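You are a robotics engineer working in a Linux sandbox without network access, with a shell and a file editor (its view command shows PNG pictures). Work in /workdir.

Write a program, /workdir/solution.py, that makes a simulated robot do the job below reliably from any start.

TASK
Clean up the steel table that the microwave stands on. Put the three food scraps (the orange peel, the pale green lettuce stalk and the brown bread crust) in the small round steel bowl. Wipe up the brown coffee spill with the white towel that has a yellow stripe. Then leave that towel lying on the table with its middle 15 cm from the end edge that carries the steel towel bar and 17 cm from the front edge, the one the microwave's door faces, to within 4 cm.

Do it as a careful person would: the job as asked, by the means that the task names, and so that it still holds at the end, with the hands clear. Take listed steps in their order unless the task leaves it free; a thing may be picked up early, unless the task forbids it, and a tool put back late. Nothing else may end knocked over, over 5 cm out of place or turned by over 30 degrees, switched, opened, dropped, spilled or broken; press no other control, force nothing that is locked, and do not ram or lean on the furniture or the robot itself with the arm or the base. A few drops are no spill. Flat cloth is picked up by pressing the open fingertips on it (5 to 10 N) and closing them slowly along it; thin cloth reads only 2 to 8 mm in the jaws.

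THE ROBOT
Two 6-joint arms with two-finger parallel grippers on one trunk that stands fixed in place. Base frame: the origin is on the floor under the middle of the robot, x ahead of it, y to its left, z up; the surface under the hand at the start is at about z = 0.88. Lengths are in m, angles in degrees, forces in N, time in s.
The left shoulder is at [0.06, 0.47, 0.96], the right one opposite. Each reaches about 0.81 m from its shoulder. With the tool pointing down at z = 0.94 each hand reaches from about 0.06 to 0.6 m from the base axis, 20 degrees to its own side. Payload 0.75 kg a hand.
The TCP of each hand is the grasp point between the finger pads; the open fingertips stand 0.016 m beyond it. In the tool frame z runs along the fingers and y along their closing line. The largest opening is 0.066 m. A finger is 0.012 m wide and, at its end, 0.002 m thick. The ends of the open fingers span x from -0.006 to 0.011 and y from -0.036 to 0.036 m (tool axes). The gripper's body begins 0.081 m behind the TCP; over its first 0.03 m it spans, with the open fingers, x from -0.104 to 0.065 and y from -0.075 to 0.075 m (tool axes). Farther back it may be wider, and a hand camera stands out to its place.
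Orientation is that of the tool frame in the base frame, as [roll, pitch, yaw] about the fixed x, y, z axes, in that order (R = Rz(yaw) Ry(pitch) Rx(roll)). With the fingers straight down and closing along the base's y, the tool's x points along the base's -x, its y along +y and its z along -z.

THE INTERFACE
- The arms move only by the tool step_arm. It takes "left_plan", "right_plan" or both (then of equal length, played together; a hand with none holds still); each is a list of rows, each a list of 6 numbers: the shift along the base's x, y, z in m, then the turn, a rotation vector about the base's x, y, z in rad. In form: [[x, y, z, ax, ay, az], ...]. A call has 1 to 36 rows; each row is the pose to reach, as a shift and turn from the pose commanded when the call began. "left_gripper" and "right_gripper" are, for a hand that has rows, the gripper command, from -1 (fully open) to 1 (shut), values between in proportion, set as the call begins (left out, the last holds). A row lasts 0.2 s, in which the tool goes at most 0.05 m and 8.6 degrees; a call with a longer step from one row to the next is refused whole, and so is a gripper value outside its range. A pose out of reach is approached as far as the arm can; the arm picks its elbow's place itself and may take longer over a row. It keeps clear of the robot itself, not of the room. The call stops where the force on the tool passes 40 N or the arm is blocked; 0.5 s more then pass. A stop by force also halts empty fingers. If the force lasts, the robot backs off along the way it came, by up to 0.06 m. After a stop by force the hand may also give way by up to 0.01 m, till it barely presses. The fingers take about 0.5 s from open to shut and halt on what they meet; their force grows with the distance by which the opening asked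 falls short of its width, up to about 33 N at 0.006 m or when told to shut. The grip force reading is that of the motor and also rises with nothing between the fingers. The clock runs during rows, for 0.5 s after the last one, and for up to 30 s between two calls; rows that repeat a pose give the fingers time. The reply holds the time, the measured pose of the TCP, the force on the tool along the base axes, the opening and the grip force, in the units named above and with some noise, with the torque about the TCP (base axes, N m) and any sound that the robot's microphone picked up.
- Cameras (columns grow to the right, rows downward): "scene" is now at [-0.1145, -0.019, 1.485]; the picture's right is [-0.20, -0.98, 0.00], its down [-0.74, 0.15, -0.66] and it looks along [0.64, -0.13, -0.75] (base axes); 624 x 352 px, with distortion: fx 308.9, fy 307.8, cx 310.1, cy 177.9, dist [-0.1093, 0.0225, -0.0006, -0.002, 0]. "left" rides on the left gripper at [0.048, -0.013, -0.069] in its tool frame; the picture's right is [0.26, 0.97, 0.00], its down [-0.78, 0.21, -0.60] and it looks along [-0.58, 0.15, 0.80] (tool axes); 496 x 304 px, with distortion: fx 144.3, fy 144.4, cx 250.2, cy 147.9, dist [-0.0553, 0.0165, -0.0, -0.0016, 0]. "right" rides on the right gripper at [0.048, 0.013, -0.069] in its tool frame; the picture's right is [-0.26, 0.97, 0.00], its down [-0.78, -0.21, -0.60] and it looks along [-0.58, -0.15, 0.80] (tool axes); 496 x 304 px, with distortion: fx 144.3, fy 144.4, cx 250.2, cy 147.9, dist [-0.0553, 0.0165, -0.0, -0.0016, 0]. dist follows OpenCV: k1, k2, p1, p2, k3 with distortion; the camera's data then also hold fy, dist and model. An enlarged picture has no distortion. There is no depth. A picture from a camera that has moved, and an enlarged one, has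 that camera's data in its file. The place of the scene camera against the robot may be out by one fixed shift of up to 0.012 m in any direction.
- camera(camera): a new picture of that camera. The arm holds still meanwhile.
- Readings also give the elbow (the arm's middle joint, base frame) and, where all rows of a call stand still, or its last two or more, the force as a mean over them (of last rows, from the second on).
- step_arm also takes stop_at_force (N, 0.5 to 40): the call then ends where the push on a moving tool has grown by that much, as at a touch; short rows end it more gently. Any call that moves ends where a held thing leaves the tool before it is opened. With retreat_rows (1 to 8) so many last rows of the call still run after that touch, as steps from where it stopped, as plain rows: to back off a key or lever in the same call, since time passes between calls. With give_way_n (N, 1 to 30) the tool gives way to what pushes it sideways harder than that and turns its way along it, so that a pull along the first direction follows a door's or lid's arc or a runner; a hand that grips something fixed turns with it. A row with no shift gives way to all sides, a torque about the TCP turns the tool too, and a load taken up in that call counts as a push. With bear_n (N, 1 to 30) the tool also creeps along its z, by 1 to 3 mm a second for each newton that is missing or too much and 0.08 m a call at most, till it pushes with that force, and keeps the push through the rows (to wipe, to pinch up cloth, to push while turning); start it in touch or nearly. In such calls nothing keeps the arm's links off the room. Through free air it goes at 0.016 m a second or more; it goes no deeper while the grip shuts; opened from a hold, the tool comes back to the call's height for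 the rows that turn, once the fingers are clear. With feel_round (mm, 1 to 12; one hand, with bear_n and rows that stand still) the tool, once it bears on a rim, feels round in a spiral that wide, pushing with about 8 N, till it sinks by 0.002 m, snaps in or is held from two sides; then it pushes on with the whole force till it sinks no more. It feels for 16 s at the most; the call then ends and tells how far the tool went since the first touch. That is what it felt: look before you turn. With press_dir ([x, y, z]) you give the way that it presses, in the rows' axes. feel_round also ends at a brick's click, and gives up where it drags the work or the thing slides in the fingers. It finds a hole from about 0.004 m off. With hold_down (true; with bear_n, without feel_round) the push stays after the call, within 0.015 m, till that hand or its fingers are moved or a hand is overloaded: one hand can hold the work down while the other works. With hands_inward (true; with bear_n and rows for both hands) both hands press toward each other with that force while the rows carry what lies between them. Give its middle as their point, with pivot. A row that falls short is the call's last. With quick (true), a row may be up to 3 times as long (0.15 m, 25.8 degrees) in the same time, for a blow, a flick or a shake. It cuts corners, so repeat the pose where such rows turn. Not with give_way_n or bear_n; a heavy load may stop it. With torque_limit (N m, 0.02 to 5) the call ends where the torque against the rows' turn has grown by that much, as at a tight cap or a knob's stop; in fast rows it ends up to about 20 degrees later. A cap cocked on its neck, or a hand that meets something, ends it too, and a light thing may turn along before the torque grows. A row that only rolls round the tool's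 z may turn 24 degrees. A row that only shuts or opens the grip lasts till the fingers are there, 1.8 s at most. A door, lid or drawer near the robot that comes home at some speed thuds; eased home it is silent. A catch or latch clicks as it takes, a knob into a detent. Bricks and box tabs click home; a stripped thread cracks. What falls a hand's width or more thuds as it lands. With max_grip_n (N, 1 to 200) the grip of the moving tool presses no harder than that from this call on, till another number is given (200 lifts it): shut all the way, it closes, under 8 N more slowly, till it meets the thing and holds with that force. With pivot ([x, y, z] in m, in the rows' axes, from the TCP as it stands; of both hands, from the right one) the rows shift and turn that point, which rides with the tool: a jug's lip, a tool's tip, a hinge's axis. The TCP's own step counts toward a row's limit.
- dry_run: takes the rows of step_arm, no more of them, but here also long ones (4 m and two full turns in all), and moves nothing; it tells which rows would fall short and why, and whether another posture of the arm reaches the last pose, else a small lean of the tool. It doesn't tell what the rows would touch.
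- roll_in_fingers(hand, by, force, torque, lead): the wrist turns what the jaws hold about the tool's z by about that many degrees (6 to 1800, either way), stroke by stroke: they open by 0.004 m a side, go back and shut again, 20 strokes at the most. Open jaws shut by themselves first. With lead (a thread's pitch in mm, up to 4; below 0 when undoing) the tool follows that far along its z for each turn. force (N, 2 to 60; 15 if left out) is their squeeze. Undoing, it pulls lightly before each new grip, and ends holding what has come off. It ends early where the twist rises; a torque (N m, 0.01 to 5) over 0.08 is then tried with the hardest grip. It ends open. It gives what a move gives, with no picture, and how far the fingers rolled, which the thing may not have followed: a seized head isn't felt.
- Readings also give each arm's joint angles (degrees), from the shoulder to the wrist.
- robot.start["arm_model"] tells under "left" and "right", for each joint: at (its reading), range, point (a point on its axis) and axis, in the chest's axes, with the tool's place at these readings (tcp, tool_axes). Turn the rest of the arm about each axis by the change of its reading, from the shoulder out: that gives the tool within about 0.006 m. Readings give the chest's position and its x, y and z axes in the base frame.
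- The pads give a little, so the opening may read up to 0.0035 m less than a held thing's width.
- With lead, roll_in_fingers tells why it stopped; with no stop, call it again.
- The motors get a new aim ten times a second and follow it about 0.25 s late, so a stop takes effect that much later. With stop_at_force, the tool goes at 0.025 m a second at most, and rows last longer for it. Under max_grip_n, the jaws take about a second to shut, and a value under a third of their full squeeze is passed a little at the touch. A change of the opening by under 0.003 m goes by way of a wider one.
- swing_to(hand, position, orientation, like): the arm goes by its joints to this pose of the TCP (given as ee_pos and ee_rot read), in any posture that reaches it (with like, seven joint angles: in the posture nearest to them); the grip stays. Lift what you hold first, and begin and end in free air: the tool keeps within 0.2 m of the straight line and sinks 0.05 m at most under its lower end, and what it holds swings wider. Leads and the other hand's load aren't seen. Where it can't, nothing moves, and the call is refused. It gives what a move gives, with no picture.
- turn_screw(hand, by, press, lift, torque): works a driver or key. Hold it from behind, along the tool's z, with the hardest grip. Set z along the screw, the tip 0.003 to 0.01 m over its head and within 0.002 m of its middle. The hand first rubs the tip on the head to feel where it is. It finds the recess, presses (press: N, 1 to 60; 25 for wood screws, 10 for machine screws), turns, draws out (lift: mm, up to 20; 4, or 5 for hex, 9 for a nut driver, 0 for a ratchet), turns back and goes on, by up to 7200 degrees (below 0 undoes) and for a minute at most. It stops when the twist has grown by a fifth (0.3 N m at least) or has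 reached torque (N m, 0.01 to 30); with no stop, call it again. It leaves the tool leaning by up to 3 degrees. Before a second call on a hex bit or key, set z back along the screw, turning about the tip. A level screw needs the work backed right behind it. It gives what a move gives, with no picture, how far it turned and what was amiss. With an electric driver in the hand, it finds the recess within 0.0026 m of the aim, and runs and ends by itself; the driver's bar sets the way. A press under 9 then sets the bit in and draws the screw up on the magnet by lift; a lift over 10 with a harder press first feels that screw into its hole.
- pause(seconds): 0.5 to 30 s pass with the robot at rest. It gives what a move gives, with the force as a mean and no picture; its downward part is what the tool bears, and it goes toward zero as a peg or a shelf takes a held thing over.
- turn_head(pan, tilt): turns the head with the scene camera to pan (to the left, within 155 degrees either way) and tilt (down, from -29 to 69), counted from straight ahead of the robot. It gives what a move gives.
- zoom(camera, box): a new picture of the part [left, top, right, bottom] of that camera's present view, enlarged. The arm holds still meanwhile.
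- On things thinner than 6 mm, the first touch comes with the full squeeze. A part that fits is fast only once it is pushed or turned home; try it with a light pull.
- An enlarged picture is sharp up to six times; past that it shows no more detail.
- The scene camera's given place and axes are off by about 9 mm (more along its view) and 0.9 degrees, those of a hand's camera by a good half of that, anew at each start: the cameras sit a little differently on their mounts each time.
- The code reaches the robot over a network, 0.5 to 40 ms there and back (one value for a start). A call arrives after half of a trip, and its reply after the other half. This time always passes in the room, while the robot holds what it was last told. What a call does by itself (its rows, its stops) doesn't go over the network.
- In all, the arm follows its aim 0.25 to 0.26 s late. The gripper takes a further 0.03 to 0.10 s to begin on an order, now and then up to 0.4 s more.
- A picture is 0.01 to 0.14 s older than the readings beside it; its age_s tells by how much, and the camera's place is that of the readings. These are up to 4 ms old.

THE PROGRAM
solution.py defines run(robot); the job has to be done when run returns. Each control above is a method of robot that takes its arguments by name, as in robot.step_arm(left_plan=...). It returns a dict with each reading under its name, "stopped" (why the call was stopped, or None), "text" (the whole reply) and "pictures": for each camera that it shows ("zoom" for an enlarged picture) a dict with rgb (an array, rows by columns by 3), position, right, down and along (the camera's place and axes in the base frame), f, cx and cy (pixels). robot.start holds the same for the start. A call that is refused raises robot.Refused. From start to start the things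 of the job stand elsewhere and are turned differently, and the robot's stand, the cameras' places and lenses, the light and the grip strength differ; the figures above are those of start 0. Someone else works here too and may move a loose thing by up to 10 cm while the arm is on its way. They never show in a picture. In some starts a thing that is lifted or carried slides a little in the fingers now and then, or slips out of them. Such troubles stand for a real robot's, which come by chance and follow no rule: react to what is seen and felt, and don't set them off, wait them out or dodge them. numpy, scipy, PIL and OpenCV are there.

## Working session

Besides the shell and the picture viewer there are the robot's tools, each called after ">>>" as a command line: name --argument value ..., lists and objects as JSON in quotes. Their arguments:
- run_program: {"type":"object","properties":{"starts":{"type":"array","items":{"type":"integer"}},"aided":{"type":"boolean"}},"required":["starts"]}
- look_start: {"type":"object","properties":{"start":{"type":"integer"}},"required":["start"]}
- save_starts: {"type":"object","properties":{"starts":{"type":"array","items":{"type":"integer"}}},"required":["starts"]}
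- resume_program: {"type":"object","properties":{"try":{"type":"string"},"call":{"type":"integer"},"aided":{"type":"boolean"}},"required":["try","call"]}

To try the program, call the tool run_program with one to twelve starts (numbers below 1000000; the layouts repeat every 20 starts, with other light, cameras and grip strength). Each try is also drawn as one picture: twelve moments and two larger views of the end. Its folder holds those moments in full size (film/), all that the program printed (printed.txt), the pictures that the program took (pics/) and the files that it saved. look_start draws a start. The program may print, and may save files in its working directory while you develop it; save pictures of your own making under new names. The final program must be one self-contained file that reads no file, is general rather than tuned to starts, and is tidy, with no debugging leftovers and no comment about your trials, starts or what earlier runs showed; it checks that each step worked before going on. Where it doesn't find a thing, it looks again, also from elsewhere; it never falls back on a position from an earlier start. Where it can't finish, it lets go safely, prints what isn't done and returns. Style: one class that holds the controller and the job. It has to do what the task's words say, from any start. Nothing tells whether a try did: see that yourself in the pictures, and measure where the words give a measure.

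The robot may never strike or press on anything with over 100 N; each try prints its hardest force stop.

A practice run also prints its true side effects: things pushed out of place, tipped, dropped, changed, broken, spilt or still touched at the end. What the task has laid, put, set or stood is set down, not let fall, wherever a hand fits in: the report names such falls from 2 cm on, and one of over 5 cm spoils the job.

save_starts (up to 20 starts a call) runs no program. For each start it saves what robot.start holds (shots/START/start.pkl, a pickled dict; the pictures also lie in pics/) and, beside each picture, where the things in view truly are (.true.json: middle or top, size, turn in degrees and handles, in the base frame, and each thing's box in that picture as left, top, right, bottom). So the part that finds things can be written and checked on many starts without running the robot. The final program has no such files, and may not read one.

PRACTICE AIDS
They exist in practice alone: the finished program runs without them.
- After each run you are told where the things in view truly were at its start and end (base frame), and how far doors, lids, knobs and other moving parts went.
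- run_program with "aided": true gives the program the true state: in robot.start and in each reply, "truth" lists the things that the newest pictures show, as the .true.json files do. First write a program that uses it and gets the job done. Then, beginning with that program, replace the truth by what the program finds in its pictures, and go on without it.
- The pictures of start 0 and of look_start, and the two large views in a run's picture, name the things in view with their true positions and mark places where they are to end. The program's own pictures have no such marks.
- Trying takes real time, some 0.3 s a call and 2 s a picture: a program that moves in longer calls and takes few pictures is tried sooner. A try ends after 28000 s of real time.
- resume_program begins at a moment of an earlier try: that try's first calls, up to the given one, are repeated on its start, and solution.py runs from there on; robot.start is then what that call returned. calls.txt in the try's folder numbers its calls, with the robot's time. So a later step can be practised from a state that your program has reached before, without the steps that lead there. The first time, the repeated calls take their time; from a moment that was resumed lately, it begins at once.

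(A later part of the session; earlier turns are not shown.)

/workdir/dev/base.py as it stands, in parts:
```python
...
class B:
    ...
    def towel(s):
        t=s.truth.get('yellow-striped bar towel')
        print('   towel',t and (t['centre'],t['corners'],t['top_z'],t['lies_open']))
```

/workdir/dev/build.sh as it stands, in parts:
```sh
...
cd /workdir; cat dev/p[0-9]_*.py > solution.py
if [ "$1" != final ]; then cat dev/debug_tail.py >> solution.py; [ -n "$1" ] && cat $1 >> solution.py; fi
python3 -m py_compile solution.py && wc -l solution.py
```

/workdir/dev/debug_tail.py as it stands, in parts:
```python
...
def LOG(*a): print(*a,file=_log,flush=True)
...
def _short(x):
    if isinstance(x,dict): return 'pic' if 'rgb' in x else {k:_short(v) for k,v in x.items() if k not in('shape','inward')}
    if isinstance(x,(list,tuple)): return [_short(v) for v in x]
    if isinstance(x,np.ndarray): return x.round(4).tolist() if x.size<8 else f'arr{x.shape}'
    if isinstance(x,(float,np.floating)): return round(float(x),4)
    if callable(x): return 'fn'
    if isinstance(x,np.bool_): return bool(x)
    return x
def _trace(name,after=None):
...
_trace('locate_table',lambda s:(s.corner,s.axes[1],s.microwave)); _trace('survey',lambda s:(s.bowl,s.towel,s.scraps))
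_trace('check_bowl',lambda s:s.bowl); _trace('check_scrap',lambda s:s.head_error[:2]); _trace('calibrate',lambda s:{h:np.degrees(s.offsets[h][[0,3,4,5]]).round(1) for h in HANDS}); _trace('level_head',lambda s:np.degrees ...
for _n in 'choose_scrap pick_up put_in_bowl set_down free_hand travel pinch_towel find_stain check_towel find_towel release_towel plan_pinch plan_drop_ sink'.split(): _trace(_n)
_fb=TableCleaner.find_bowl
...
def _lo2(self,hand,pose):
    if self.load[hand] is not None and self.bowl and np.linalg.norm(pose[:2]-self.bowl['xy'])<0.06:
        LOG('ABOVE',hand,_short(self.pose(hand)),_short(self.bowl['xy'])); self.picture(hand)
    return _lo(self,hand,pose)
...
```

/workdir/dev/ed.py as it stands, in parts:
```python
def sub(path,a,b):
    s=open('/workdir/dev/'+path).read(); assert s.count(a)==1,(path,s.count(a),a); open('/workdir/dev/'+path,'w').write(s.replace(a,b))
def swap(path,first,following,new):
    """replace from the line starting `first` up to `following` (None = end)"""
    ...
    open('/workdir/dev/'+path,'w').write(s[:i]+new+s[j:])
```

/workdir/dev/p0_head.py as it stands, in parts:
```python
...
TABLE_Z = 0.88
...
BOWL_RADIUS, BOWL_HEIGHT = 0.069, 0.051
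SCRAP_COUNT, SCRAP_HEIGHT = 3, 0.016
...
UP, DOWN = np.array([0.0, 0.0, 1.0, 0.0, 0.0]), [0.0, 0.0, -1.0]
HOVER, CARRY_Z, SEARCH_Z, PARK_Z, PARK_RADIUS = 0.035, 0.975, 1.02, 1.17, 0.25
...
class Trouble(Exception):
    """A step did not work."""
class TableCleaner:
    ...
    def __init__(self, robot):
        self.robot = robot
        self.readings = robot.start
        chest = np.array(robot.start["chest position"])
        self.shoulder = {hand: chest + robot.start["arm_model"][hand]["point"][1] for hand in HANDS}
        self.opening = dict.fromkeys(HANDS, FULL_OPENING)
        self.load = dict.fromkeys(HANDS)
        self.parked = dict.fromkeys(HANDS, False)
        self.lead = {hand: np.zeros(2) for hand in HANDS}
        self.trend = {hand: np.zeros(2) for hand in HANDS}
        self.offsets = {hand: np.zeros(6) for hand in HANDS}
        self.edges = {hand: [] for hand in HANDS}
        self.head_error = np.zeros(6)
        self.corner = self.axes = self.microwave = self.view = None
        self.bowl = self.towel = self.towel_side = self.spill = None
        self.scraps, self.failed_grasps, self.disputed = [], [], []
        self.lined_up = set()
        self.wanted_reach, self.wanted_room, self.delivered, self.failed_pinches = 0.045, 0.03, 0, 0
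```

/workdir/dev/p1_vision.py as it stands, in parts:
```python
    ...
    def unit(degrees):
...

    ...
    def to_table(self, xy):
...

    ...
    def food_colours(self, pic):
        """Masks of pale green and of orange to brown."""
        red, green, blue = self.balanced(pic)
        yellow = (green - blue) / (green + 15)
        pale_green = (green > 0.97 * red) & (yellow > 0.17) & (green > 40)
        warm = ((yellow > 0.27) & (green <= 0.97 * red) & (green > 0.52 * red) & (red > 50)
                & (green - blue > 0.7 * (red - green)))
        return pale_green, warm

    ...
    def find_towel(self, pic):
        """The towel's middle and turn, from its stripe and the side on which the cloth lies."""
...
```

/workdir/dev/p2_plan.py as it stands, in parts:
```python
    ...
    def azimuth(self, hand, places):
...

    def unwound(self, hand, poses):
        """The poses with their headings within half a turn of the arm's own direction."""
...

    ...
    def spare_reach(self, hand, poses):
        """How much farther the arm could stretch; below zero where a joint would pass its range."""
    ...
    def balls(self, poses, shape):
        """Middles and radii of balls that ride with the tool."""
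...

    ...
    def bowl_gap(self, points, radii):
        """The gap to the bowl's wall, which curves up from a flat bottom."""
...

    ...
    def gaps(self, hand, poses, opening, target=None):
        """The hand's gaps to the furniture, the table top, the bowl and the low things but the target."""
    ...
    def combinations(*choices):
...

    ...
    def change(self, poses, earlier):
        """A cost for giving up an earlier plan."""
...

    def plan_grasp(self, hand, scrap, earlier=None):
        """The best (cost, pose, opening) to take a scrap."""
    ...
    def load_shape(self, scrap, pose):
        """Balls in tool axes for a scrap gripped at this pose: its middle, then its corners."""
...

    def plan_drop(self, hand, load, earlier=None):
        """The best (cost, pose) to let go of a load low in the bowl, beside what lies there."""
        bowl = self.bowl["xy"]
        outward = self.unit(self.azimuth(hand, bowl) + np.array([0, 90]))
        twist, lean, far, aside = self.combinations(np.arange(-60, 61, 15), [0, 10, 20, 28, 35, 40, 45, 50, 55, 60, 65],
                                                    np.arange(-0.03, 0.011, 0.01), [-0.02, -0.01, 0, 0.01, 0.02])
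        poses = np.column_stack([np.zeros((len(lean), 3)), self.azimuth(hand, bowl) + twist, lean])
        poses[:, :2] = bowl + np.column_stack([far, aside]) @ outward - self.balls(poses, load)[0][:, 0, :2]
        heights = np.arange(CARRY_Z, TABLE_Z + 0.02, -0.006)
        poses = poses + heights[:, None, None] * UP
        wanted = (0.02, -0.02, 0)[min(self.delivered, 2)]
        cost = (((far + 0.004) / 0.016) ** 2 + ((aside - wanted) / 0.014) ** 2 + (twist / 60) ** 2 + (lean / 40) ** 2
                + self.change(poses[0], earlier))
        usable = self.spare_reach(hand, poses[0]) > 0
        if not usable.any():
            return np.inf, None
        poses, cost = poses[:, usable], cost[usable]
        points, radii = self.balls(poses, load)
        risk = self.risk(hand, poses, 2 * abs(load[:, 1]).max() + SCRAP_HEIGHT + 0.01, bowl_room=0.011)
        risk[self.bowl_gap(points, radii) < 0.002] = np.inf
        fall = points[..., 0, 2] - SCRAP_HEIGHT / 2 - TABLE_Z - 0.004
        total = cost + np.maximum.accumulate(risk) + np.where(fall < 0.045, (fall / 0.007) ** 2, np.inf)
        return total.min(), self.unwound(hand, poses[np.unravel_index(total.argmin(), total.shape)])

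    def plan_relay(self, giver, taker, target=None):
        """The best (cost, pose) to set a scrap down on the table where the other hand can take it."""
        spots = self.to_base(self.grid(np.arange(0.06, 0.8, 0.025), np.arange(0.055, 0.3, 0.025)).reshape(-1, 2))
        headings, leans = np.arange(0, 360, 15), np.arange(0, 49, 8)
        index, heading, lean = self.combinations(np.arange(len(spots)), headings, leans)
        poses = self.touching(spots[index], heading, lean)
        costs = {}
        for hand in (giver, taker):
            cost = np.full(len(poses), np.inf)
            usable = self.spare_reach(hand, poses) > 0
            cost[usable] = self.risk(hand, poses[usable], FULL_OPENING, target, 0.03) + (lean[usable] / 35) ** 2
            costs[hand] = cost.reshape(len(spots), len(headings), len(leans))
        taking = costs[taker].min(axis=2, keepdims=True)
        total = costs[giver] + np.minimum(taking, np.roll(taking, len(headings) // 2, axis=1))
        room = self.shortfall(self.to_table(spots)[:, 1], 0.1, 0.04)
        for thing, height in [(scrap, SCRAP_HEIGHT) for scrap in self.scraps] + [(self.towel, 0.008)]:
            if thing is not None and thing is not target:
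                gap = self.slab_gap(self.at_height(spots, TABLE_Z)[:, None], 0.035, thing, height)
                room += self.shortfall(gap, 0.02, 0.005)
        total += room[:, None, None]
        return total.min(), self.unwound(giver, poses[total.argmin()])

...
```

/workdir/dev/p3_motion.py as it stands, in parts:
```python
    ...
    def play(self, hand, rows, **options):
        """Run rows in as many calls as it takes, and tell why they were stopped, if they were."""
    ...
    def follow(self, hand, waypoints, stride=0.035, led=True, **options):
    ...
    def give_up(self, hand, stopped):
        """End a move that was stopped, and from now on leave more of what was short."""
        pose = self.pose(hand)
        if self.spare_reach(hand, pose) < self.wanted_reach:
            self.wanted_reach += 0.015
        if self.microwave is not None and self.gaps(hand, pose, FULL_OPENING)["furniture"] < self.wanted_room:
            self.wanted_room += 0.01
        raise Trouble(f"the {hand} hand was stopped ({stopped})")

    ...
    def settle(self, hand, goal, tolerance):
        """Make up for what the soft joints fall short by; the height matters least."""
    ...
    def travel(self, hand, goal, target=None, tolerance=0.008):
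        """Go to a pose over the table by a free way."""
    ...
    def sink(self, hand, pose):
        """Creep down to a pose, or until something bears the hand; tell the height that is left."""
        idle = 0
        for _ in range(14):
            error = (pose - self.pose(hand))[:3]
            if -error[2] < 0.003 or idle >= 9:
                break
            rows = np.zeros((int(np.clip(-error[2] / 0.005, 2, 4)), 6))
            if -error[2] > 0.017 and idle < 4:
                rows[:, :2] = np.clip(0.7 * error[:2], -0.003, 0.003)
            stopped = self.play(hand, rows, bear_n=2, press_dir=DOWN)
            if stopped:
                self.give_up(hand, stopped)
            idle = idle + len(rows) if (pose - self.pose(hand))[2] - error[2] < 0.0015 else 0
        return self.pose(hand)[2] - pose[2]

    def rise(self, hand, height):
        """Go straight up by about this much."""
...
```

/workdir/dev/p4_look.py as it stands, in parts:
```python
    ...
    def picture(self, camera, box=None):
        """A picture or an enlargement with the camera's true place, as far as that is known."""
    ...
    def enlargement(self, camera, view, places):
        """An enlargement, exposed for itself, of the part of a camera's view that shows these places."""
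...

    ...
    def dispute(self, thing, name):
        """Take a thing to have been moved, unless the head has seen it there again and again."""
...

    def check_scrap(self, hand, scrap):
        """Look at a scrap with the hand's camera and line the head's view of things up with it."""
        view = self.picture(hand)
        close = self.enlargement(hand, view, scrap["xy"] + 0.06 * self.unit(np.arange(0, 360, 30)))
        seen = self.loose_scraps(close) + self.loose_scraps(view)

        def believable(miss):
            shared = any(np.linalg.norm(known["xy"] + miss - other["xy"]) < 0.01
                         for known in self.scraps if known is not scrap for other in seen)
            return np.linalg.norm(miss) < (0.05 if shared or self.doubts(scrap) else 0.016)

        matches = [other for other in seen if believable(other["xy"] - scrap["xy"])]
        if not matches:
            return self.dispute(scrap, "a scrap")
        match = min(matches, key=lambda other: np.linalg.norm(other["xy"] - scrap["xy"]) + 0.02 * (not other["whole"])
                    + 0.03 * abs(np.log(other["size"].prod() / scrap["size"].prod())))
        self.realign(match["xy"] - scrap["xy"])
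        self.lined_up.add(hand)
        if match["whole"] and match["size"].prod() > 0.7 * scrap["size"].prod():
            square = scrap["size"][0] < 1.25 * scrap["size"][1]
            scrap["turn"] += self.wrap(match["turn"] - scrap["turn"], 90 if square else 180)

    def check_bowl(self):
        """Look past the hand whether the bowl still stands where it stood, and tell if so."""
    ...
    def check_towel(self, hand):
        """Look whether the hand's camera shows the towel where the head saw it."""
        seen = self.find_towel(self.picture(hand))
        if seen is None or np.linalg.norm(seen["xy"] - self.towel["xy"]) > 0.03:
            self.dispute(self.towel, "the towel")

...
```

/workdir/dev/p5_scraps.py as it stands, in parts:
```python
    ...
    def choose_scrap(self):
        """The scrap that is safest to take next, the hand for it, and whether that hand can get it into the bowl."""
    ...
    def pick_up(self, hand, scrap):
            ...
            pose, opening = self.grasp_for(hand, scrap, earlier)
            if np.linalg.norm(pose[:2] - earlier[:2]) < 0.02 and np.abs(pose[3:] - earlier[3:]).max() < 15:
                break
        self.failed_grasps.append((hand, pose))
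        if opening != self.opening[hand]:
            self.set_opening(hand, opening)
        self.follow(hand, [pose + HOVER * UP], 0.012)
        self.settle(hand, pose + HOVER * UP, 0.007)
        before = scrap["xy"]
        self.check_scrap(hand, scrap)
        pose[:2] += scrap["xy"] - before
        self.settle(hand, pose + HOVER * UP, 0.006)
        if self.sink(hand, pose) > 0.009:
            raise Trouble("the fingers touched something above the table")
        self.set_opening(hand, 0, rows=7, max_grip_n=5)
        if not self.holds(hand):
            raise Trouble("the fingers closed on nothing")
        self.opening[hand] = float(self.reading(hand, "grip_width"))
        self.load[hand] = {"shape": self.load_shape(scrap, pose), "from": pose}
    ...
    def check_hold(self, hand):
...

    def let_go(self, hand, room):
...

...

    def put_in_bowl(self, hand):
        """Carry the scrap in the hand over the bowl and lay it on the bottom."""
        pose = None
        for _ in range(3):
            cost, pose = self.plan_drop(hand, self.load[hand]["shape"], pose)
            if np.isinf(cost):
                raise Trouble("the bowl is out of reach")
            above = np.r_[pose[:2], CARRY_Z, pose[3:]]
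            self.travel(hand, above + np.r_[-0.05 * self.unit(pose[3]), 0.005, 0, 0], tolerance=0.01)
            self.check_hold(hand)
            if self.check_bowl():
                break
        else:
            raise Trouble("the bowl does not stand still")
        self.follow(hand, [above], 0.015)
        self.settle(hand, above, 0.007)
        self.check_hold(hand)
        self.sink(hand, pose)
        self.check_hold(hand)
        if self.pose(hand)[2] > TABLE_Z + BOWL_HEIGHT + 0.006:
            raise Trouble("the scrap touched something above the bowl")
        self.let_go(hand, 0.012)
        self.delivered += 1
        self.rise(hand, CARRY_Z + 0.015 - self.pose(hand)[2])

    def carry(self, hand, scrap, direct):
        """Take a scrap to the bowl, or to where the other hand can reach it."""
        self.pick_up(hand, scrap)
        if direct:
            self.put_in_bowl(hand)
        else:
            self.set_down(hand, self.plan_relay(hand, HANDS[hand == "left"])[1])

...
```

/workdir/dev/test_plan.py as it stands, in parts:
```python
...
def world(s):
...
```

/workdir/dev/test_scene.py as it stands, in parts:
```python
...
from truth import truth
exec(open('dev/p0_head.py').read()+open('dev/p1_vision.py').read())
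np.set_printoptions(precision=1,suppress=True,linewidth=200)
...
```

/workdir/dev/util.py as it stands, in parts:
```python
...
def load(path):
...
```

```bash
cd /workdir && cat > /tmp/e2.py <<'EOF'
import sys; sys.path.insert(0,'/workdir/dev')
from ed import *
sub('p0_head.py','self.scraps, self.failed_grasps, self.disputed = [], [], []','self.scraps, self.in_bowl, self.failed_grasps, self.disputed = [], [], [], []')
sub('p1_vision.py','''        pale_green = (green > 0.97 * red) & (yellow > 0.17) & (green > 40)
''','''        bleached = (green > 0.88 * green.max()) & (2 * green - red - blue > 0.08 * green) & (green > red)
        pale_green = (green > 0.97 * red) & (yellow > 0.17) & (green > 40) | bleached
''')
swap('p2_plan.py','    def plan_drop(','    def plan_relay(','''    def plan_drop(self, hand, load, earlier=None):
        """The best (cost, pose) to let go of a load low in the bowl, beside what lies there or is still to come."""
        bowl, offsets = self.bowl["xy"], np.arange(-0.025, 0.026, 0.0125)
        outward = self.unit(self.azimuth(hand, bowl) + np.array([0, 90]))
        twist, lean, far, aside = self.combinations(np.arange(-60, 61, 15), [0, 10, 20, 28, 35, 40, 45, 50, 55, 60, 65],
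                                                    offsets, offsets)
        poses = np.column_stack([np.zeros((len(lean), 3)), self.azimuth(hand, bowl) + twist, lean])
        poses[:, :2] = bowl + np.column_stack([far, aside]) @ outward - self.balls(poses, load)[0][:, 0, :2]
        wanted = 0.025 if self.delivered < SCRAP_COUNT - 1 else 0.01
        cost = (((np.hypot(far, aside) - wanted) / 0.012) ** 2 + (twist / 60) ** 2 + (lean / 40) ** 2
                + self.change(poses, earlier))
        usable = self.spare_reach(hand, poses + CARRY_Z * UP) > 0
        if not usable.any():
            return np.inf, None
        poses, cost = poses[usable] + np.arange(CARRY_Z, TABLE_Z + 0.02, -0.006)[:, None, None] * UP, cost[usable]
        points, radii = self.balls(poses, load)
        risk = self.risk(hand, poses, 2 * abs(load[:, 1]).max() + SCRAP_HEIGHT + 0.01, bowl_room=0.011)
        risk[self.bowl_gap(points, radii) < 0.001] = np.inf
        for other in self.in_bowl:
            risk[(np.linalg.norm(points[..., None, :] - np.r_[bowl, 0] - other, axis=-1) < SCRAP_HEIGHT).any(axis=(2, 3))] = np.inf
        height = points[..., 0, 2] - SCRAP_HEIGHT / 2 - TABLE_Z - 0.004
        total = cost + np.maximum.accumulate(risk) + np.where(height < 0.045, (height / 0.009) ** 2, np.inf)
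        return total.min(), self.unwound(hand, poses[np.unravel_index(total.argmin(), total.shape)])

''')
sub('p3_motion.py','''        pose = self.pose(hand)
        if self.spare_reach(hand, pose) < self.wanted_reach:''','''        if "left the tool" in stopped:
            self.load[hand] = None
            raise Trouble(f"what the {hand} hand held slipped out")
        pose = self.pose(hand)
        if self.spare_reach(hand, pose) < self.wanted_reach:''')
swap('p3_motion.py','        for _ in range(14):','        return self.pose(hand)[2] - pose[2]','''        for _ in range(25):
            error = (pose - self.pose(hand))[:3]
            if -error[2] < 0.002 or idle >= 9:
                break
            rows = np.zeros((int(np.clip(-error[2] / 0.003, 3, 5)), 6))
            if -error[2] > 0.017 and not idle:
                rows[:, :2] = np.clip(0.7 * error[:2], -0.003, 0.003)
            stopped = self.play(hand, rows, bear_n=3, press_dir=DOWN)
            if stopped:
                self.give_up(hand, stopped)
            idle = idle + len(rows) if (pose - self.pose(hand))[2] - error[2] < 0.0012 else 0
''')
sub('p4_look.py','''    def check_scrap(self, hand, scrap):
''','''    def check_scrap(self, hand, scrap, may_be_hidden=False):
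''')
sub('p4_look.py','''        if not matches:
            return self.dispute(scrap, "a scrap")
''','''        if not matches:
            if not may_be_hidden or any(np.linalg.norm(other["xy"] - scrap["xy"]) < 0.04 for other in seen):
                self.dispute(scrap, "a scrap")
            return
''')
sub('p4_look.py','''        seen = self.find_towel(self.picture(hand))
''','''        view = self.picture(hand)
        close = self.enlargement(hand, view, self.towel["xy"] + 0.14 * self.unit(np.arange(0, 360, 30)))
        seen = self.find_towel(close) or self.find_towel(view)
''')
sub('p5_scraps.py','''        before = scrap["xy"]
        self.check_scrap(hand, scrap)
''','''        before = scrap["xy"]
        self.check_scrap(hand, scrap, may_be_hidden=True)
''')
swap('p5_scraps.py','    def put_in_bowl(','    def carry(','''    def put_in_bowl(self, hand):
        """Carry the scrap in the hand over the bowl and let it down where there is room below the rim."""
        shape, pose = self.load[hand]["shape"], None
        for _ in range(5):
            cost, pose = self.plan_drop(hand, shape, pose)
            if np.isinf(cost):
                raise Trouble("the bowl is out of reach")
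            above = np.r_[pose[:2], CARRY_Z, pose[3:]]
            self.travel(hand, above + np.r_[-0.05 * self.unit(pose[3]), 0.005, 0, 0], tolerance=0.01)
            self.check_hold(hand)
            if not self.check_bowl():
                continue
            self.follow(hand, [above], 0.015)
            self.settle(hand, above, 0.007)
            self.check_hold(hand)
            self.sink(hand, pose - 0.005 * UP)
            self.check_hold(hand)
            points = self.balls(self.pose(hand), shape)[0] - np.r_[self.bowl["xy"], 0]
            inside = points[0, 2] < TABLE_Z + BOWL_HEIGHT - 0.003
            if inside:
                self.let_go(hand, 0.012)
                self.delivered += 1
            self.in_bowl.append(points - [0, 0, 0.003 if inside else SCRAP_HEIGHT])
            self.rise(hand, CARRY_Z + 0.015 - self.pose(hand)[2])
            if inside:
                return
            pose = None
        raise Trouble("the scrap found no room in the bowl")

''')
sub('debug_tail.py',"LOG('ABOVE',hand,_short(self.pose(hand)),_short(self.bowl['xy'])); self.picture(hand)","LOG('ABOVE',hand,_short(self.pose(hand)),_short(self.bowl['xy'])); self.robot.camera(camera=hand)")
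sub('debug_tail.py',"_trace('check_bowl',","_trace('put_in_bowl',lambda s:[p[0] for p in s.in_bowl]); _trace('lay_towel',lambda s:s.to_table(s.towel['xy'])); _trace('check_bowl',")
sub('debug_tail.py',"pick_up put_in_bowl set_down","pick_up set_down")
EOF
python3 /tmp/e2.py && dev/build.sh && cat > dev/t5.py <<'EOF'
# offline: planned drops of three scraps in a row
import sys; sys.path.insert(0,'dev')
from test_plan import *
for s in (0,1,3,4,7,11,15,17,18):
    c,T=world(s); line=f'{s:2d}'; t=time.time()
    while c.scraps:
        sc,h,direct=c.choose_scrap(); _,p,w=c.plan_grasp(h,sc); c.scraps=[x for x in c.scraps if x is not sc]
        if not direct:
            o='left' if h=='right' else 'right'; rp=c.plan_relay(h,o)[1]; sc=dict(sc,xy=rp[:2],turn=sc['turn']+rp[3]-p[3]); h=o; _,p,w=c.plan_grasp(h,sc)
        sh=c.load_shape(sc,p); cost,d=c.plan_drop(h,sh); pts=c.balls(d,sh)[0]-np.r_[c.bowl['xy'],0]; c.in_bowl.append(pts-[0,0,0.003]); c.delivered+=1
        line+=f" | {sc['name'][:3]} {h[0]}{'' if direct else '*'} {cost:.1f} L{p[4]:.0f}>{d[4]:.0f} tw{d[3]-c.azimuth(h,d):.0f} ({pts[0,0]*1e3:.0f},{pts[0,1]*1e3:.0f}) z{pts[0,2]:.3f} b{c.gaps(h,d,2*abs(sh[:,1]).max()+0.026)['bowl']*1e3:.0f}"
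    print(line,round(time.time()-t,1))
EOF
python3 dev/t5.py
```

```text
1373 solution.py
 0 | ora l 11.0 L32>45 tw0 (-22,11) z0.911 b0 | bre l* 10.9 L44>55 tw-1 (17,6) z0.906 b2 | let l* 18.0 L44>55 tw16 (-28,-0) z0.924 b5 4.7
 1 | ora r 3.6 L0>28 tw0 (-8,-10) z0.902 b6 | let r 5.1 L0>28 tw-17 (-19,16) z0.908 b6 | bre r 6.0 L28>28 tw0 (-16,-19) z0.910 b10 8.5
 3 | let r 4.8 L4>35 tw13 (-15,20) z0.908 b7 | ora r 4.1 L0>28 tw0 (-20,-15) z0.908 b9 | bre r 7.5 L48>50 tw15 (20,15) z0.899 b3 6.7
 4 | let l 1.7 L16>10 tw-2 (17,3) z0.898 b7 | bre l 1.9 L48>0 tw32 (-28,3) z0.902 b8 | ora l 2.0 L48>10 tw2 (-7,-10) z0.904 b14 16.6
 7 | ora l 3.2 L52>40 tw-14 (3,-17) z0.902 b7 | bre l* 2.9 L40>28 tw0 (-20,14) z0.902 b7 | let l* 7.0 L36>35 tw-2 (14,20) z0.909 b6 8.2
11 | let l 1.4 L0>10 tw-0 (23,10) z0.901 b8 | ora l 2.9 L0>0 tw0 (-23,-10) z0.907 b10 | bre l 6.6 L48>10 tw-57 (17,-6) z0.912 b13 8.5
15 | let r 7.8 L28>45 tw0 (-19,-17) z0.912 b5 | bre r 12.9 L36>60 tw-1 (10,26) z0.913 b4 | ora r 18.0 L12>50 tw0 (-19,-17) z0.927 b9 5.9
17 | ora l 11.5 L52>45 tw0 (-22,12) z0.910 b1 | let l* 14.3 L44>50 tw0 (-22,12) z0.923 b10 | bre l* 19.4 L40>60 tw1 (16,-23) z0.913 b4 4.4
18 | let r 5.0 L0>35 tw14 (-17,-4) z0.908 b8 | ora l 1.4 L48>10 tw0 (17,-19) z0.901 b8 | bre l 9.7 L48>28 tw15 (17,-19) z0.917 b23 9.7
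```

>>> run_program --starts '[120,125,137,130,138,131,128,135]' --aided true

```text
start 120: the program ran to its end; ended at 440 s after 258 calls; force stops 0; side effects: none; picture: runs/021_start120/film.png
truly, at the start (base frame, m): orange peel middle [0.47, -0.028, 0.887], turned 31.0 degrees; soup bowl middle [0.718, 0.151, 0.906], turned 8.0 degrees; lettuce stalk middle [0.639, -0.181, 0.888], turned -2.0 degrees; bread crust middle [0.602, -0.088, 0.889], turned -134.0 degrees; yellow-striped bar towel middle [0.425, -0.208, 0.884], its own corners [[0.415, -0.094, 0.881], [0.409, -0.098, 0.883], [0.414, -0.102, 0.884], [0.42, -0.104, 0.885]], 26% lying open; microwave time dial middle [0.76, -0.178, 1.037], turned to 0.0 degrees (shut 0.0, open 330.0)
truly, at the end (base frame, m): orange peel middle [0.679, 0.151, 0.9], turned 69.0 degrees; soup bowl middle [0.706, 0.145, 0.906], turned 12.0 degrees; lettuce stalk middle [0.682, 0.144, 0.926], turned 140.0 degrees; bread crust middle [0.708, 0.135, 0.904], turned -34.0 degrees; yellow-striped bar towel middle [0.495, -0.212, 0.884], its own corners [[0.487, -0.097, 0.881], [0.48, -0.101, 0.882], [0.483, -0.106, 0.884], [0.501, -0.114, 0.886]], 28% lying open; microwave table top [0.833, -0.182, 0.88], turned -135.0 degrees
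truly, parts that move: microwave time dial turns from 0 (shut) to 330 (open) degrees: 0 at the start, 0 to 0 on the way, 0 at the end; microwave start button slides from 0 (shut) to 2 (open) mm: -0 at the start, -0 to -0 on the way, -0 at the end; microwave stop button slides from 0 (shut) to 2 (open) mm: -0 at the start, -0 to -0 on the way, -0 at the end; microwave door turns from 0 (shut) to 100 (open) degrees: 0 at the start, 0 to 0 on the way, 0 at the end
Looking again, because a scrap is no longer where it was.
Looking again, because a scrap is no longer where it was.
Done: putting the scraps in the bowl.
Done: wiping up the spill.
Done: laying the towel in its place.
real 746 sim 440.1 calls 258

start 125: the program ran to its end; ended at 497 s after 283 calls; force stops 0; side effects: orange peel was let fall 2 cm into its place; picture: runs/021_start125/film.png
truly, at the start (base frame, m): orange peel middle [0.426, -0.004, 0.887], turned 21.0 degrees; soup bowl middle [0.701, 0.136, 0.906], turned -47.0 degrees; lettuce stalk middle [0.568, -0.173, 0.888], turned -171.0 degrees; bread crust middle [0.66, -0.054, 0.889], turned -20.0 degrees; yellow-striped bar towel middle [0.39, -0.173, 0.884], its own corners [[0.38, -0.058, 0.881], [0.374, -0.063, 0.883], [0.379, -0.067, 0.884], [0.385, -0.068, 0.885]], 26% lying open
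truly, at the end (base frame, m): orange peel middle [0.701, 0.125, 0.894], turned 56.0 degrees; soup bowl middle [0.694, 0.131, 0.906], turned -54.0 degrees; lettuce stalk middle [0.681, 0.132, 0.909], turned -19.0 degrees; bread crust middle [0.667, 0.154, 0.918], turned 50.0 degrees; yellow-striped bar towel middle [0.469, -0.183, 0.884], its own corners [[0.473, -0.072, 0.881], [0.467, -0.076, 0.882], [0.472, -0.08, 0.884], [0.467, -0.074, 0.885]], 26% lying open; microwave table top [0.798, -0.147, 0.88], turned -135.0 degrees
truly, parts that move: microwave time dial turns from 0 (shut) to 330 (open) degrees: 0 at the start, 0 to 0 on the way, 0 at the end; microwave start button slides from 0 (shut) to 2 (open) mm: -0 at the start, -0 to -0 on the way, -0 at the end; microwave stop button slides from 0 (shut) to 2 (open) mm: -0 at the start, -0 to -0 on the way, -0 at the end; microwave door turns from 0 (shut) to 100 (open) degrees: 0 at the start, 0 to 0 on the way, 0 at the end; microwave turntable turns from 0 (shut) to 90 (open) degrees: 0 at the start, 0 to 0 on the way, 0 at the end
Looking again, because a scrap is no longer where it was.
Looking again, because a scrap is no longer where it was.
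Looking again, because what the left hand held slipped out.
Done: putting the scraps in the bowl.
Done: wiping up the spill.
Done: laying the towel in its place.
real 859 sim 496.9 calls 283

start 137: the program ran to its end; ended at 461 s after 281 calls; force stops 0; side effects: none; picture: runs/021_start137/film.png
truly, at the start (base frame, m): orange peel middle [0.523, -0.049, 0.887], turned -171.0 degrees; soup bowl middle [0.701, 0.106, 0.906], turned 138.0 degrees; lettuce stalk middle [0.528, -0.137, 0.888], turned 31.0 degrees; bread crust middle [0.721, -0.148, 0.889], turned -41.0 degrees; yellow-striped bar towel middle [0.425, -0.208, 0.884], its own corners [[0.415, -0.094, 0.881], [0.409, -0.098, 0.883], [0.414, -0.102, 0.884], [0.42, -0.104, 0.885]], 26% lying open
truly, at the end (base frame, m): orange peel middle [0.682, 0.104, 0.894], turned -118.0 degrees; soup bowl middle [0.689, 0.1, 0.906], turned 138.0 degrees; lettuce stalk middle [0.674, 0.095, 0.909], turned 144.0 degrees; bread crust middle [0.69, 0.128, 0.912], turned 78.0 degrees; yellow-striped bar towel middle [0.489, -0.211, 0.884], its own corners [[0.488, -0.097, 0.881], [0.481, -0.101, 0.883], [0.485, -0.105, 0.884], [0.487, -0.107, 0.886]], 28% lying open; microwave table top [0.833, -0.182, 0.88], turned -135.0 degrees
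truly, parts that move: microwave time dial turns from 0 (shut) to 330 (open) degrees: 0 at the start, 0 to 0 on the way, 0 at the end; microwave start button slides from 0 (shut) to 2 (open) mm: -0 at the start, -0 to -0 on the way, -0 at the end; microwave stop button slides from 0 (shut) to 2 (open) mm: -0 at the start, -0 to -0 on the way, -0 at the end; microwave door turns from 0 (shut) to 100 (open) degrees: 0 at the start, 0 to 0 on the way, 0 at the end; microwave turntable turns from 0 (shut) to 90 (open) degrees: 0 at the start, 0 to 0 on the way, 0 at the end
Looking again, because the scrap slipped out of the fingers.
Done: putting the scraps in the bowl.
Done: wiping up the spill.
Done: laying the towel in its place.
real 799 sim 461.4 calls 281

start 130: the program ran to its end; ended at 460 s after 271 calls; force stops 0; side effects: none; picture: runs/021_start130/film.png
truly, at the start (base frame, m): orange peel middle [0.456, -0.047, 0.887], turned 62.0 degrees; soup bowl middle [0.68, 0.178, 0.906], turned 100.0 degrees; lettuce stalk middle [0.409, -0.011, 0.888], turned 33.0 degrees; bread crust middle [0.665, -0.175, 0.889], turned -60.0 degrees; yellow-striped bar towel middle [0.39, -0.173, 0.884], its own corners [[0.38, -0.058, 0.881], [0.374, -0.063, 0.883], [0.379, -0.067, 0.884], [0.385, -0.068, 0.885]], 26% lying open; microwave table top [0.798, -0.147, 0.88], turned -135.0 degrees; microwave time dial middle [0.724, -0.142, 1.037], turned to 0.0 degrees (shut 0.0, open 330.0); microwave start button middle [0.715, -0.164, 0.929], slid to -0.0 (shut 0.0, open 0.002)
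truly, at the end (base frame, m): orange peel middle [0.678, 0.183, 0.894], turned 70.0 degrees; soup bowl middle [0.671, 0.186, 0.906], turned 104.0 degrees; lettuce stalk middle [0.654, 0.187, 0.908], turned 8.0 degrees; bread crust middle [0.658, 0.193, 0.926], turned 67.0 degrees; yellow-striped bar towel middle [0.444, -0.165, 0.885], its own corners [[0.453, -0.053, 0.881], [0.447, -0.055, 0.882], [0.456, -0.064, 0.884], [0.456, -0.061, 0.886]], 27% lying open
truly, parts that move: microwave time dial turns from 0 (shut) to 330 (open) degrees: 0 at the start, 0 to 0 on the way, 0 at the end; microwave start button slides from 0 (shut) to 2 (open) mm: -0 at the start, -0 to -0 on the way, -0 at the end; microwave stop button slides from 0 (shut) to 2 (open) mm: -0 at the start, -0 to -0 on the way, -0 at the end; microwave door turns from 0 (shut) to 100 (open) degrees: 0 at the start, 0 to 0 on the way, 0 at the end
Looking again, because a scrap is no longer where it was.
Looking again, because a scrap is no longer where it was.
Done: putting the scraps in the bowl.
Looking again, because the towel is no longer where it was.
Looking again, because the towel is no longer where it was.
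Done: wiping up the spill.
Looking again, because the towel is no longer where it was.
Looking again, because the towel is no longer where it was.
Done: laying the towel in its place.
real 785 sim 460.3 calls 271

start 138: the program ran to its end; ended at 411 s after 231 calls; force stops 0; side effects: bread crust was let fall 5 cm into its place; picture: runs/021_start138/film.png
truly, at the start (base frame, m): orange peel middle [0.322, -0.192, 0.887], turned 24.0 degrees; soup bowl middle [0.4, 0.09, 0.906], turned 85.0 degrees; lettuce stalk middle [0.406, -0.179, 0.888], turned -43.0 degrees; bread crust middle [0.539, 0.063, 0.889], turned 55.0 degrees; yellow-striped bar towel middle [0.348, -0.297, 0.884], its own corners [[0.26, -0.223, 0.881], [0.259, -0.23, 0.883], [0.265, -0.23, 0.884], [0.271, -0.226, 0.885]], 26% lying open; hot sauce bottle lid middle [0.5, 0.53, 1.083], turned -90.0 degrees; oil bottle lid middle [0.43, 0.63, 1.083], turned -90.0 degrees; hot sauce bottle middle [0.5, 0.53, 0.984], turned -90.0 degrees; oil bottle middle [0.43, 0.63, 0.984], turned -90.0 degrees; microwave door middle [0.588, 0.206, 1.031], turned to 0.0 degrees (shut 0.0, open 100.0); microwave time dial middle [0.563, -0.038, 1.037], turned to 0.0 degrees (shut 0.0, open 330.0); microwave start button middle [0.572, -0.06, 0.929], slid to -0.0 (shut 0.0, open 0.002); dip cup middle [0.37, 0.8, 0.898], turned -90.0 degrees; microwave stop button middle [0.572, -0.016, 0.929], slid to -0.0 (shut 0.0, open 0.002)
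truly, at the end (base frame, m): orange peel middle [0.383, 0.094, 0.9], turned 46.0 degrees; soup bowl middle [0.405, 0.08, 0.906], turned 77.0 degrees; lettuce stalk middle [0.415, 0.074, 0.897], turned 66.0 degrees; bread crust middle [0.5, 0.065, 0.889], turned 77.0 degrees; yellow-striped bar towel middle [0.402, -0.245, 0.885], its own corners [[0.328, -0.155, 0.881], [0.321, -0.17, 0.883], [0.326, -0.171, 0.885], [0.33, -0.172, 0.886]], 26% lying open; microwave table top [0.618, 0.01, 0.88], turned -90.0 degrees; oil bottle lid middle [0.43, 0.63, 1.083], turned -90.0 degrees; oil bottle middle [0.43, 0.63, 0.984], turned -90.0 degrees; dip cup middle [0.37, 0.8, 0.898], turned -90.0 degrees; hot sauce bottle lid middle [0.5, 0.53, 1.083], turned -90.0 degrees; hot sauce bottle middle [0.5, 0.53, 0.984], turned -90.0 degrees
truly, parts that move: microwave door turns from 0 (shut) to 100 (open) degrees: 0 at the start, 0 to 0 on the way, -0 at the end; microwave time dial turns from 0 (shut) to 330 (open) degrees: 0 at the start, 0 to 0 on the way, 0 at the end; microwave start button slides from 0 (shut) to 2 (open) mm: -0 at the start, -0 to -0 on the way, -0 at the end; microwave stop button slides from 0 (shut) to 2 (open) mm: -0 at the start, -0 to -0 on the way, -0 at the end; microwave turntable turns from 0 (shut) to 90 (open) degrees: 0 at the start, 0 to 0 on the way, 0 at the end
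Looking again, because the scrap slipped out of the fingers.
Looking again, because a scrap is no longer where it was.
Looking again, because a scrap is no longer where it was.
Looking again, because a scrap is no longer where it was.
Looking again, because what the left hand held slipped out.
Not done: putting the scraps in the bowl, because no hand can get a scrap to the bowl.
Done: wiping up the spill.
Done: laying the towel in its place.
real 706 sim 410.4 calls 231

start 131: the program ran to its end; ended at 489 s after 307 calls; force stops 0; side effects: none; picture: runs/021_start131/film.png
truly, at the start (base frame, m): orange peel middle [0.265, 0.458, 0.887], turned 117.0 degrees; soup bowl middle [0.345, 0.6, 0.906], turned -55.0 degrees; lettuce stalk middle [0.48, 0.421, 0.888], turned -69.0 degrees; bread crust middle [0.526, 0.568, 0.889], turned -102.0 degrees; yellow-striped bar towel middle [0.348, 0.303, 0.884], its own corners [[0.26, 0.377, 0.881], [0.259, 0.37, 0.883], [0.265, 0.37, 0.884], [0.271, 0.374, 0.885]], 26% lying open; microwave time dial middle [0.563, 0.561, 1.037], turned to 0.0 degrees (shut 0.0, open 330.0); microwave start button middle [0.572, 0.54, 0.929], slid to -0.0 (shut 0.0, open 0.002); microwave stop button middle [0.572, 0.584, 0.929], slid to -0.0 (shut 0.0, open 0.002)
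truly, at the end (base frame, m): orange peel middle [0.322, 0.596, 0.91], turned 23.0 degrees; soup bowl middle [0.348, 0.604, 0.906], turned -55.0 degrees; lettuce stalk middle [0.362, 0.614, 0.9], turned -153.0 degrees; bread crust middle [0.364, 0.583, 0.91], turned -134.0 degrees; yellow-striped bar towel middle [0.396, 0.354, 0.884], its own corners [[0.321, 0.443, 0.881], [0.317, 0.427, 0.883], [0.324, 0.432, 0.884], [0.328, 0.432, 0.886]], 26% lying open
truly, parts that move: microwave time dial turns from 0 (shut) to 330 (open) degrees: 0 at the start, 0 to 0 on the way, 0 at the end; microwave start button slides from 0 (shut) to 2 (open) mm: -0 at the start, -0 to -0 on the way, -0 at the end; microwave stop button slides from 0 (shut) to 2 (open) mm: -0 at the start, -0 to -0 on the way, -0 at the end; microwave door turns from 0 (shut) to 100 (open) degrees: 0 at the start, 0 to 0 on the way, 0 at the end; microwave turntable turns from 0 (shut) to 90 (open) degrees: 0 at the start, 0 to 0 on the way, 0 at the end
Looking again, because a scrap is no longer where it was.
Looking again, because the scrap slipped out of the fingers.
Looking again, because the scrap slipped out of the fingers.
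Looking again, because the scrap slipped out of the fingers.
Done: putting the scraps in the bowl.
Done: wiping up the spill.
Done: laying the towel in its place.
real 835 sim 488.8 calls 307

start 128: the program ran to its end; ended at 422 s after 249 calls; force stops 0; side effects: none; picture: runs/021_start128/film.png
truly, at the start (base frame, m): orange peel middle [0.404, -0.235, 0.887], turned -167.0 degrees; soup bowl middle [0.304, -0.04, 0.906], turned -157.0 degrees; lettuce stalk middle [0.309, -0.296, 0.888], turned -7.0 degrees; bread crust middle [0.482, -0.102, 0.889], turned -34.0 degrees; yellow-striped bar towel middle [0.348, -0.397, 0.884], its own corners [[0.26, -0.323, 0.881], [0.259, -0.33, 0.883], [0.265, -0.33, 0.884], [0.27, -0.326, 0.885]], 26% lying open; oil bottle lid middle [0.43, 0.53, 1.083], turned -90.0 degrees; hot sauce bottle lid middle [0.5, 0.43, 1.083], turned -90.0 degrees; oil bottle middle [0.43, 0.53, 0.984], turned -90.0 degrees; hot sauce bottle middle [0.5, 0.43, 0.984], turned -90.0 degrees; dip cup middle [0.37, 0.7, 0.898], turned -90.0 degrees; microwave time dial middle [0.563, -0.139, 1.037], turned to 0.0 degrees (shut 0.0, open 330.0); dip cup middle [0.37, 0.8, 0.898], turned -90.0 degrees
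truly, at the end (base frame, m): orange peel middle [0.324, -0.015, 0.906], turned -108.0 degrees; soup bowl middle [0.307, -0.04, 0.906], turned -156.0 degrees; lettuce stalk middle [0.283, -0.035, 0.9], turned 70.0 degrees; bread crust middle [0.318, -0.061, 0.909], turned -80.0 degrees; yellow-striped bar towel middle [0.395, -0.339, 0.884], its own corners [[0.31, -0.262, 0.881], [0.308, -0.268, 0.883], [0.315, -0.267, 0.883], [0.318, -0.271, 0.885]], 27% lying open; oil bottle lid middle [0.43, 0.53, 1.083], turned -90.0 degrees; dip cup middle [0.37, 0.7, 0.898], turned -90.0 degrees; oil bottle middle [0.43, 0.53, 0.984], turned -90.0 degrees
truly, parts that move: microwave time dial turns from 0 (shut) to 330 (open) degrees: 0 at the start, 0 to 0 on the way, 0 at the end; microwave start button slides from 0 (shut) to 2 (open) mm: -0 at the start, -0 to -0 on the way, -0 at the end; microwave stop button slides from 0 (shut) to 2 (open) mm: -0 at the start, -0 to -0 on the way, -0 at the end; microwave door turns from 0 (shut) to 100 (open) degrees: 0 at the start, 0 to 0 on the way, 0 at the end; microwave turntable turns from 0 (shut) to 90 (open) degrees: 0 at the start, 0 to 0 on the way, 0 at the end
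Looking again, because the fingers closed on nothing.
Looking again, because a scrap is no longer where it was.
Looking again, because a scrap is no longer where it was.
Done: putting the scraps in the bowl.
Done: wiping up the spill.
Done: laying the towel in its place.
real 747 sim 422.2 calls 249

start 135: the program ran to its end; ended at 378 s after 214 calls; force stops 0; side effects: none; picture: runs/021_start135/film.png
truly, at the start (base frame, m): orange peel middle [0.461, -0.085, 0.887], turned -104.0 degrees; soup bowl middle [0.6, 0.012, 0.906], turned -61.0 degrees; lettuce stalk middle [0.616, -0.17, 0.888], turned -140.0 degrees; bread crust middle [0.667, -0.339, 0.889], turned -122.0 degrees; yellow-striped bar towel middle [0.39, -0.244, 0.884], its own corners [[0.38, -0.129, 0.881], [0.374, -0.133, 0.883], [0.379, -0.138, 0.884], [0.385, -0.139, 0.885]], 26% lying open
truly, at the end (base frame, m): orange peel middle [0.614, -0.003, 0.91], turned -137.0 degrees; soup bowl middle [0.59, 0.002, 0.906], turned -60.0 degrees; lettuce stalk middle [0.579, -0.007, 0.9], turned -138.0 degrees; bread crust middle [0.585, 0.024, 0.912], turned -45.0 degrees; yellow-striped bar towel middle [0.461, -0.249, 0.885], its own corners [[0.484, -0.138, 0.881], [0.477, -0.14, 0.882], [0.48, -0.154, 0.884], [0.467, -0.144, 0.884]], 26% lying open
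truly, parts that move: microwave time dial turns from 0 (shut) to 330 (open) degrees: 0 at the start, 0 to 0 on the way, 0 at the end; microwave start button slides from 0 (shut) to 2 (open) mm: -0 at the start, -0 to -0 on the way, -0 at the end; microwave stop button slides from 0 (shut) to 2 (open) mm: -0 at the start, -0 to -0 on the way, -0 at the end; microwave door turns from 0 (shut) to 100 (open) degrees: 0 at the start, 0 to 0 on the way, 0 at the end; microwave turntable turns from 0 (shut) to 90 (open) degrees: 0 at the start, 0 to 0 on the way, 0 at the end
Looking again, because the scrap slipped out of the fingers.
Done: putting the scraps in the bowl.
Done: wiping up the spill.
Looking again, because the towel is no longer where it was.
Looking again, because the towel is no longer where it was.
Done: laying the towel in its place.
real 680 sim 378.3 calls 214
```

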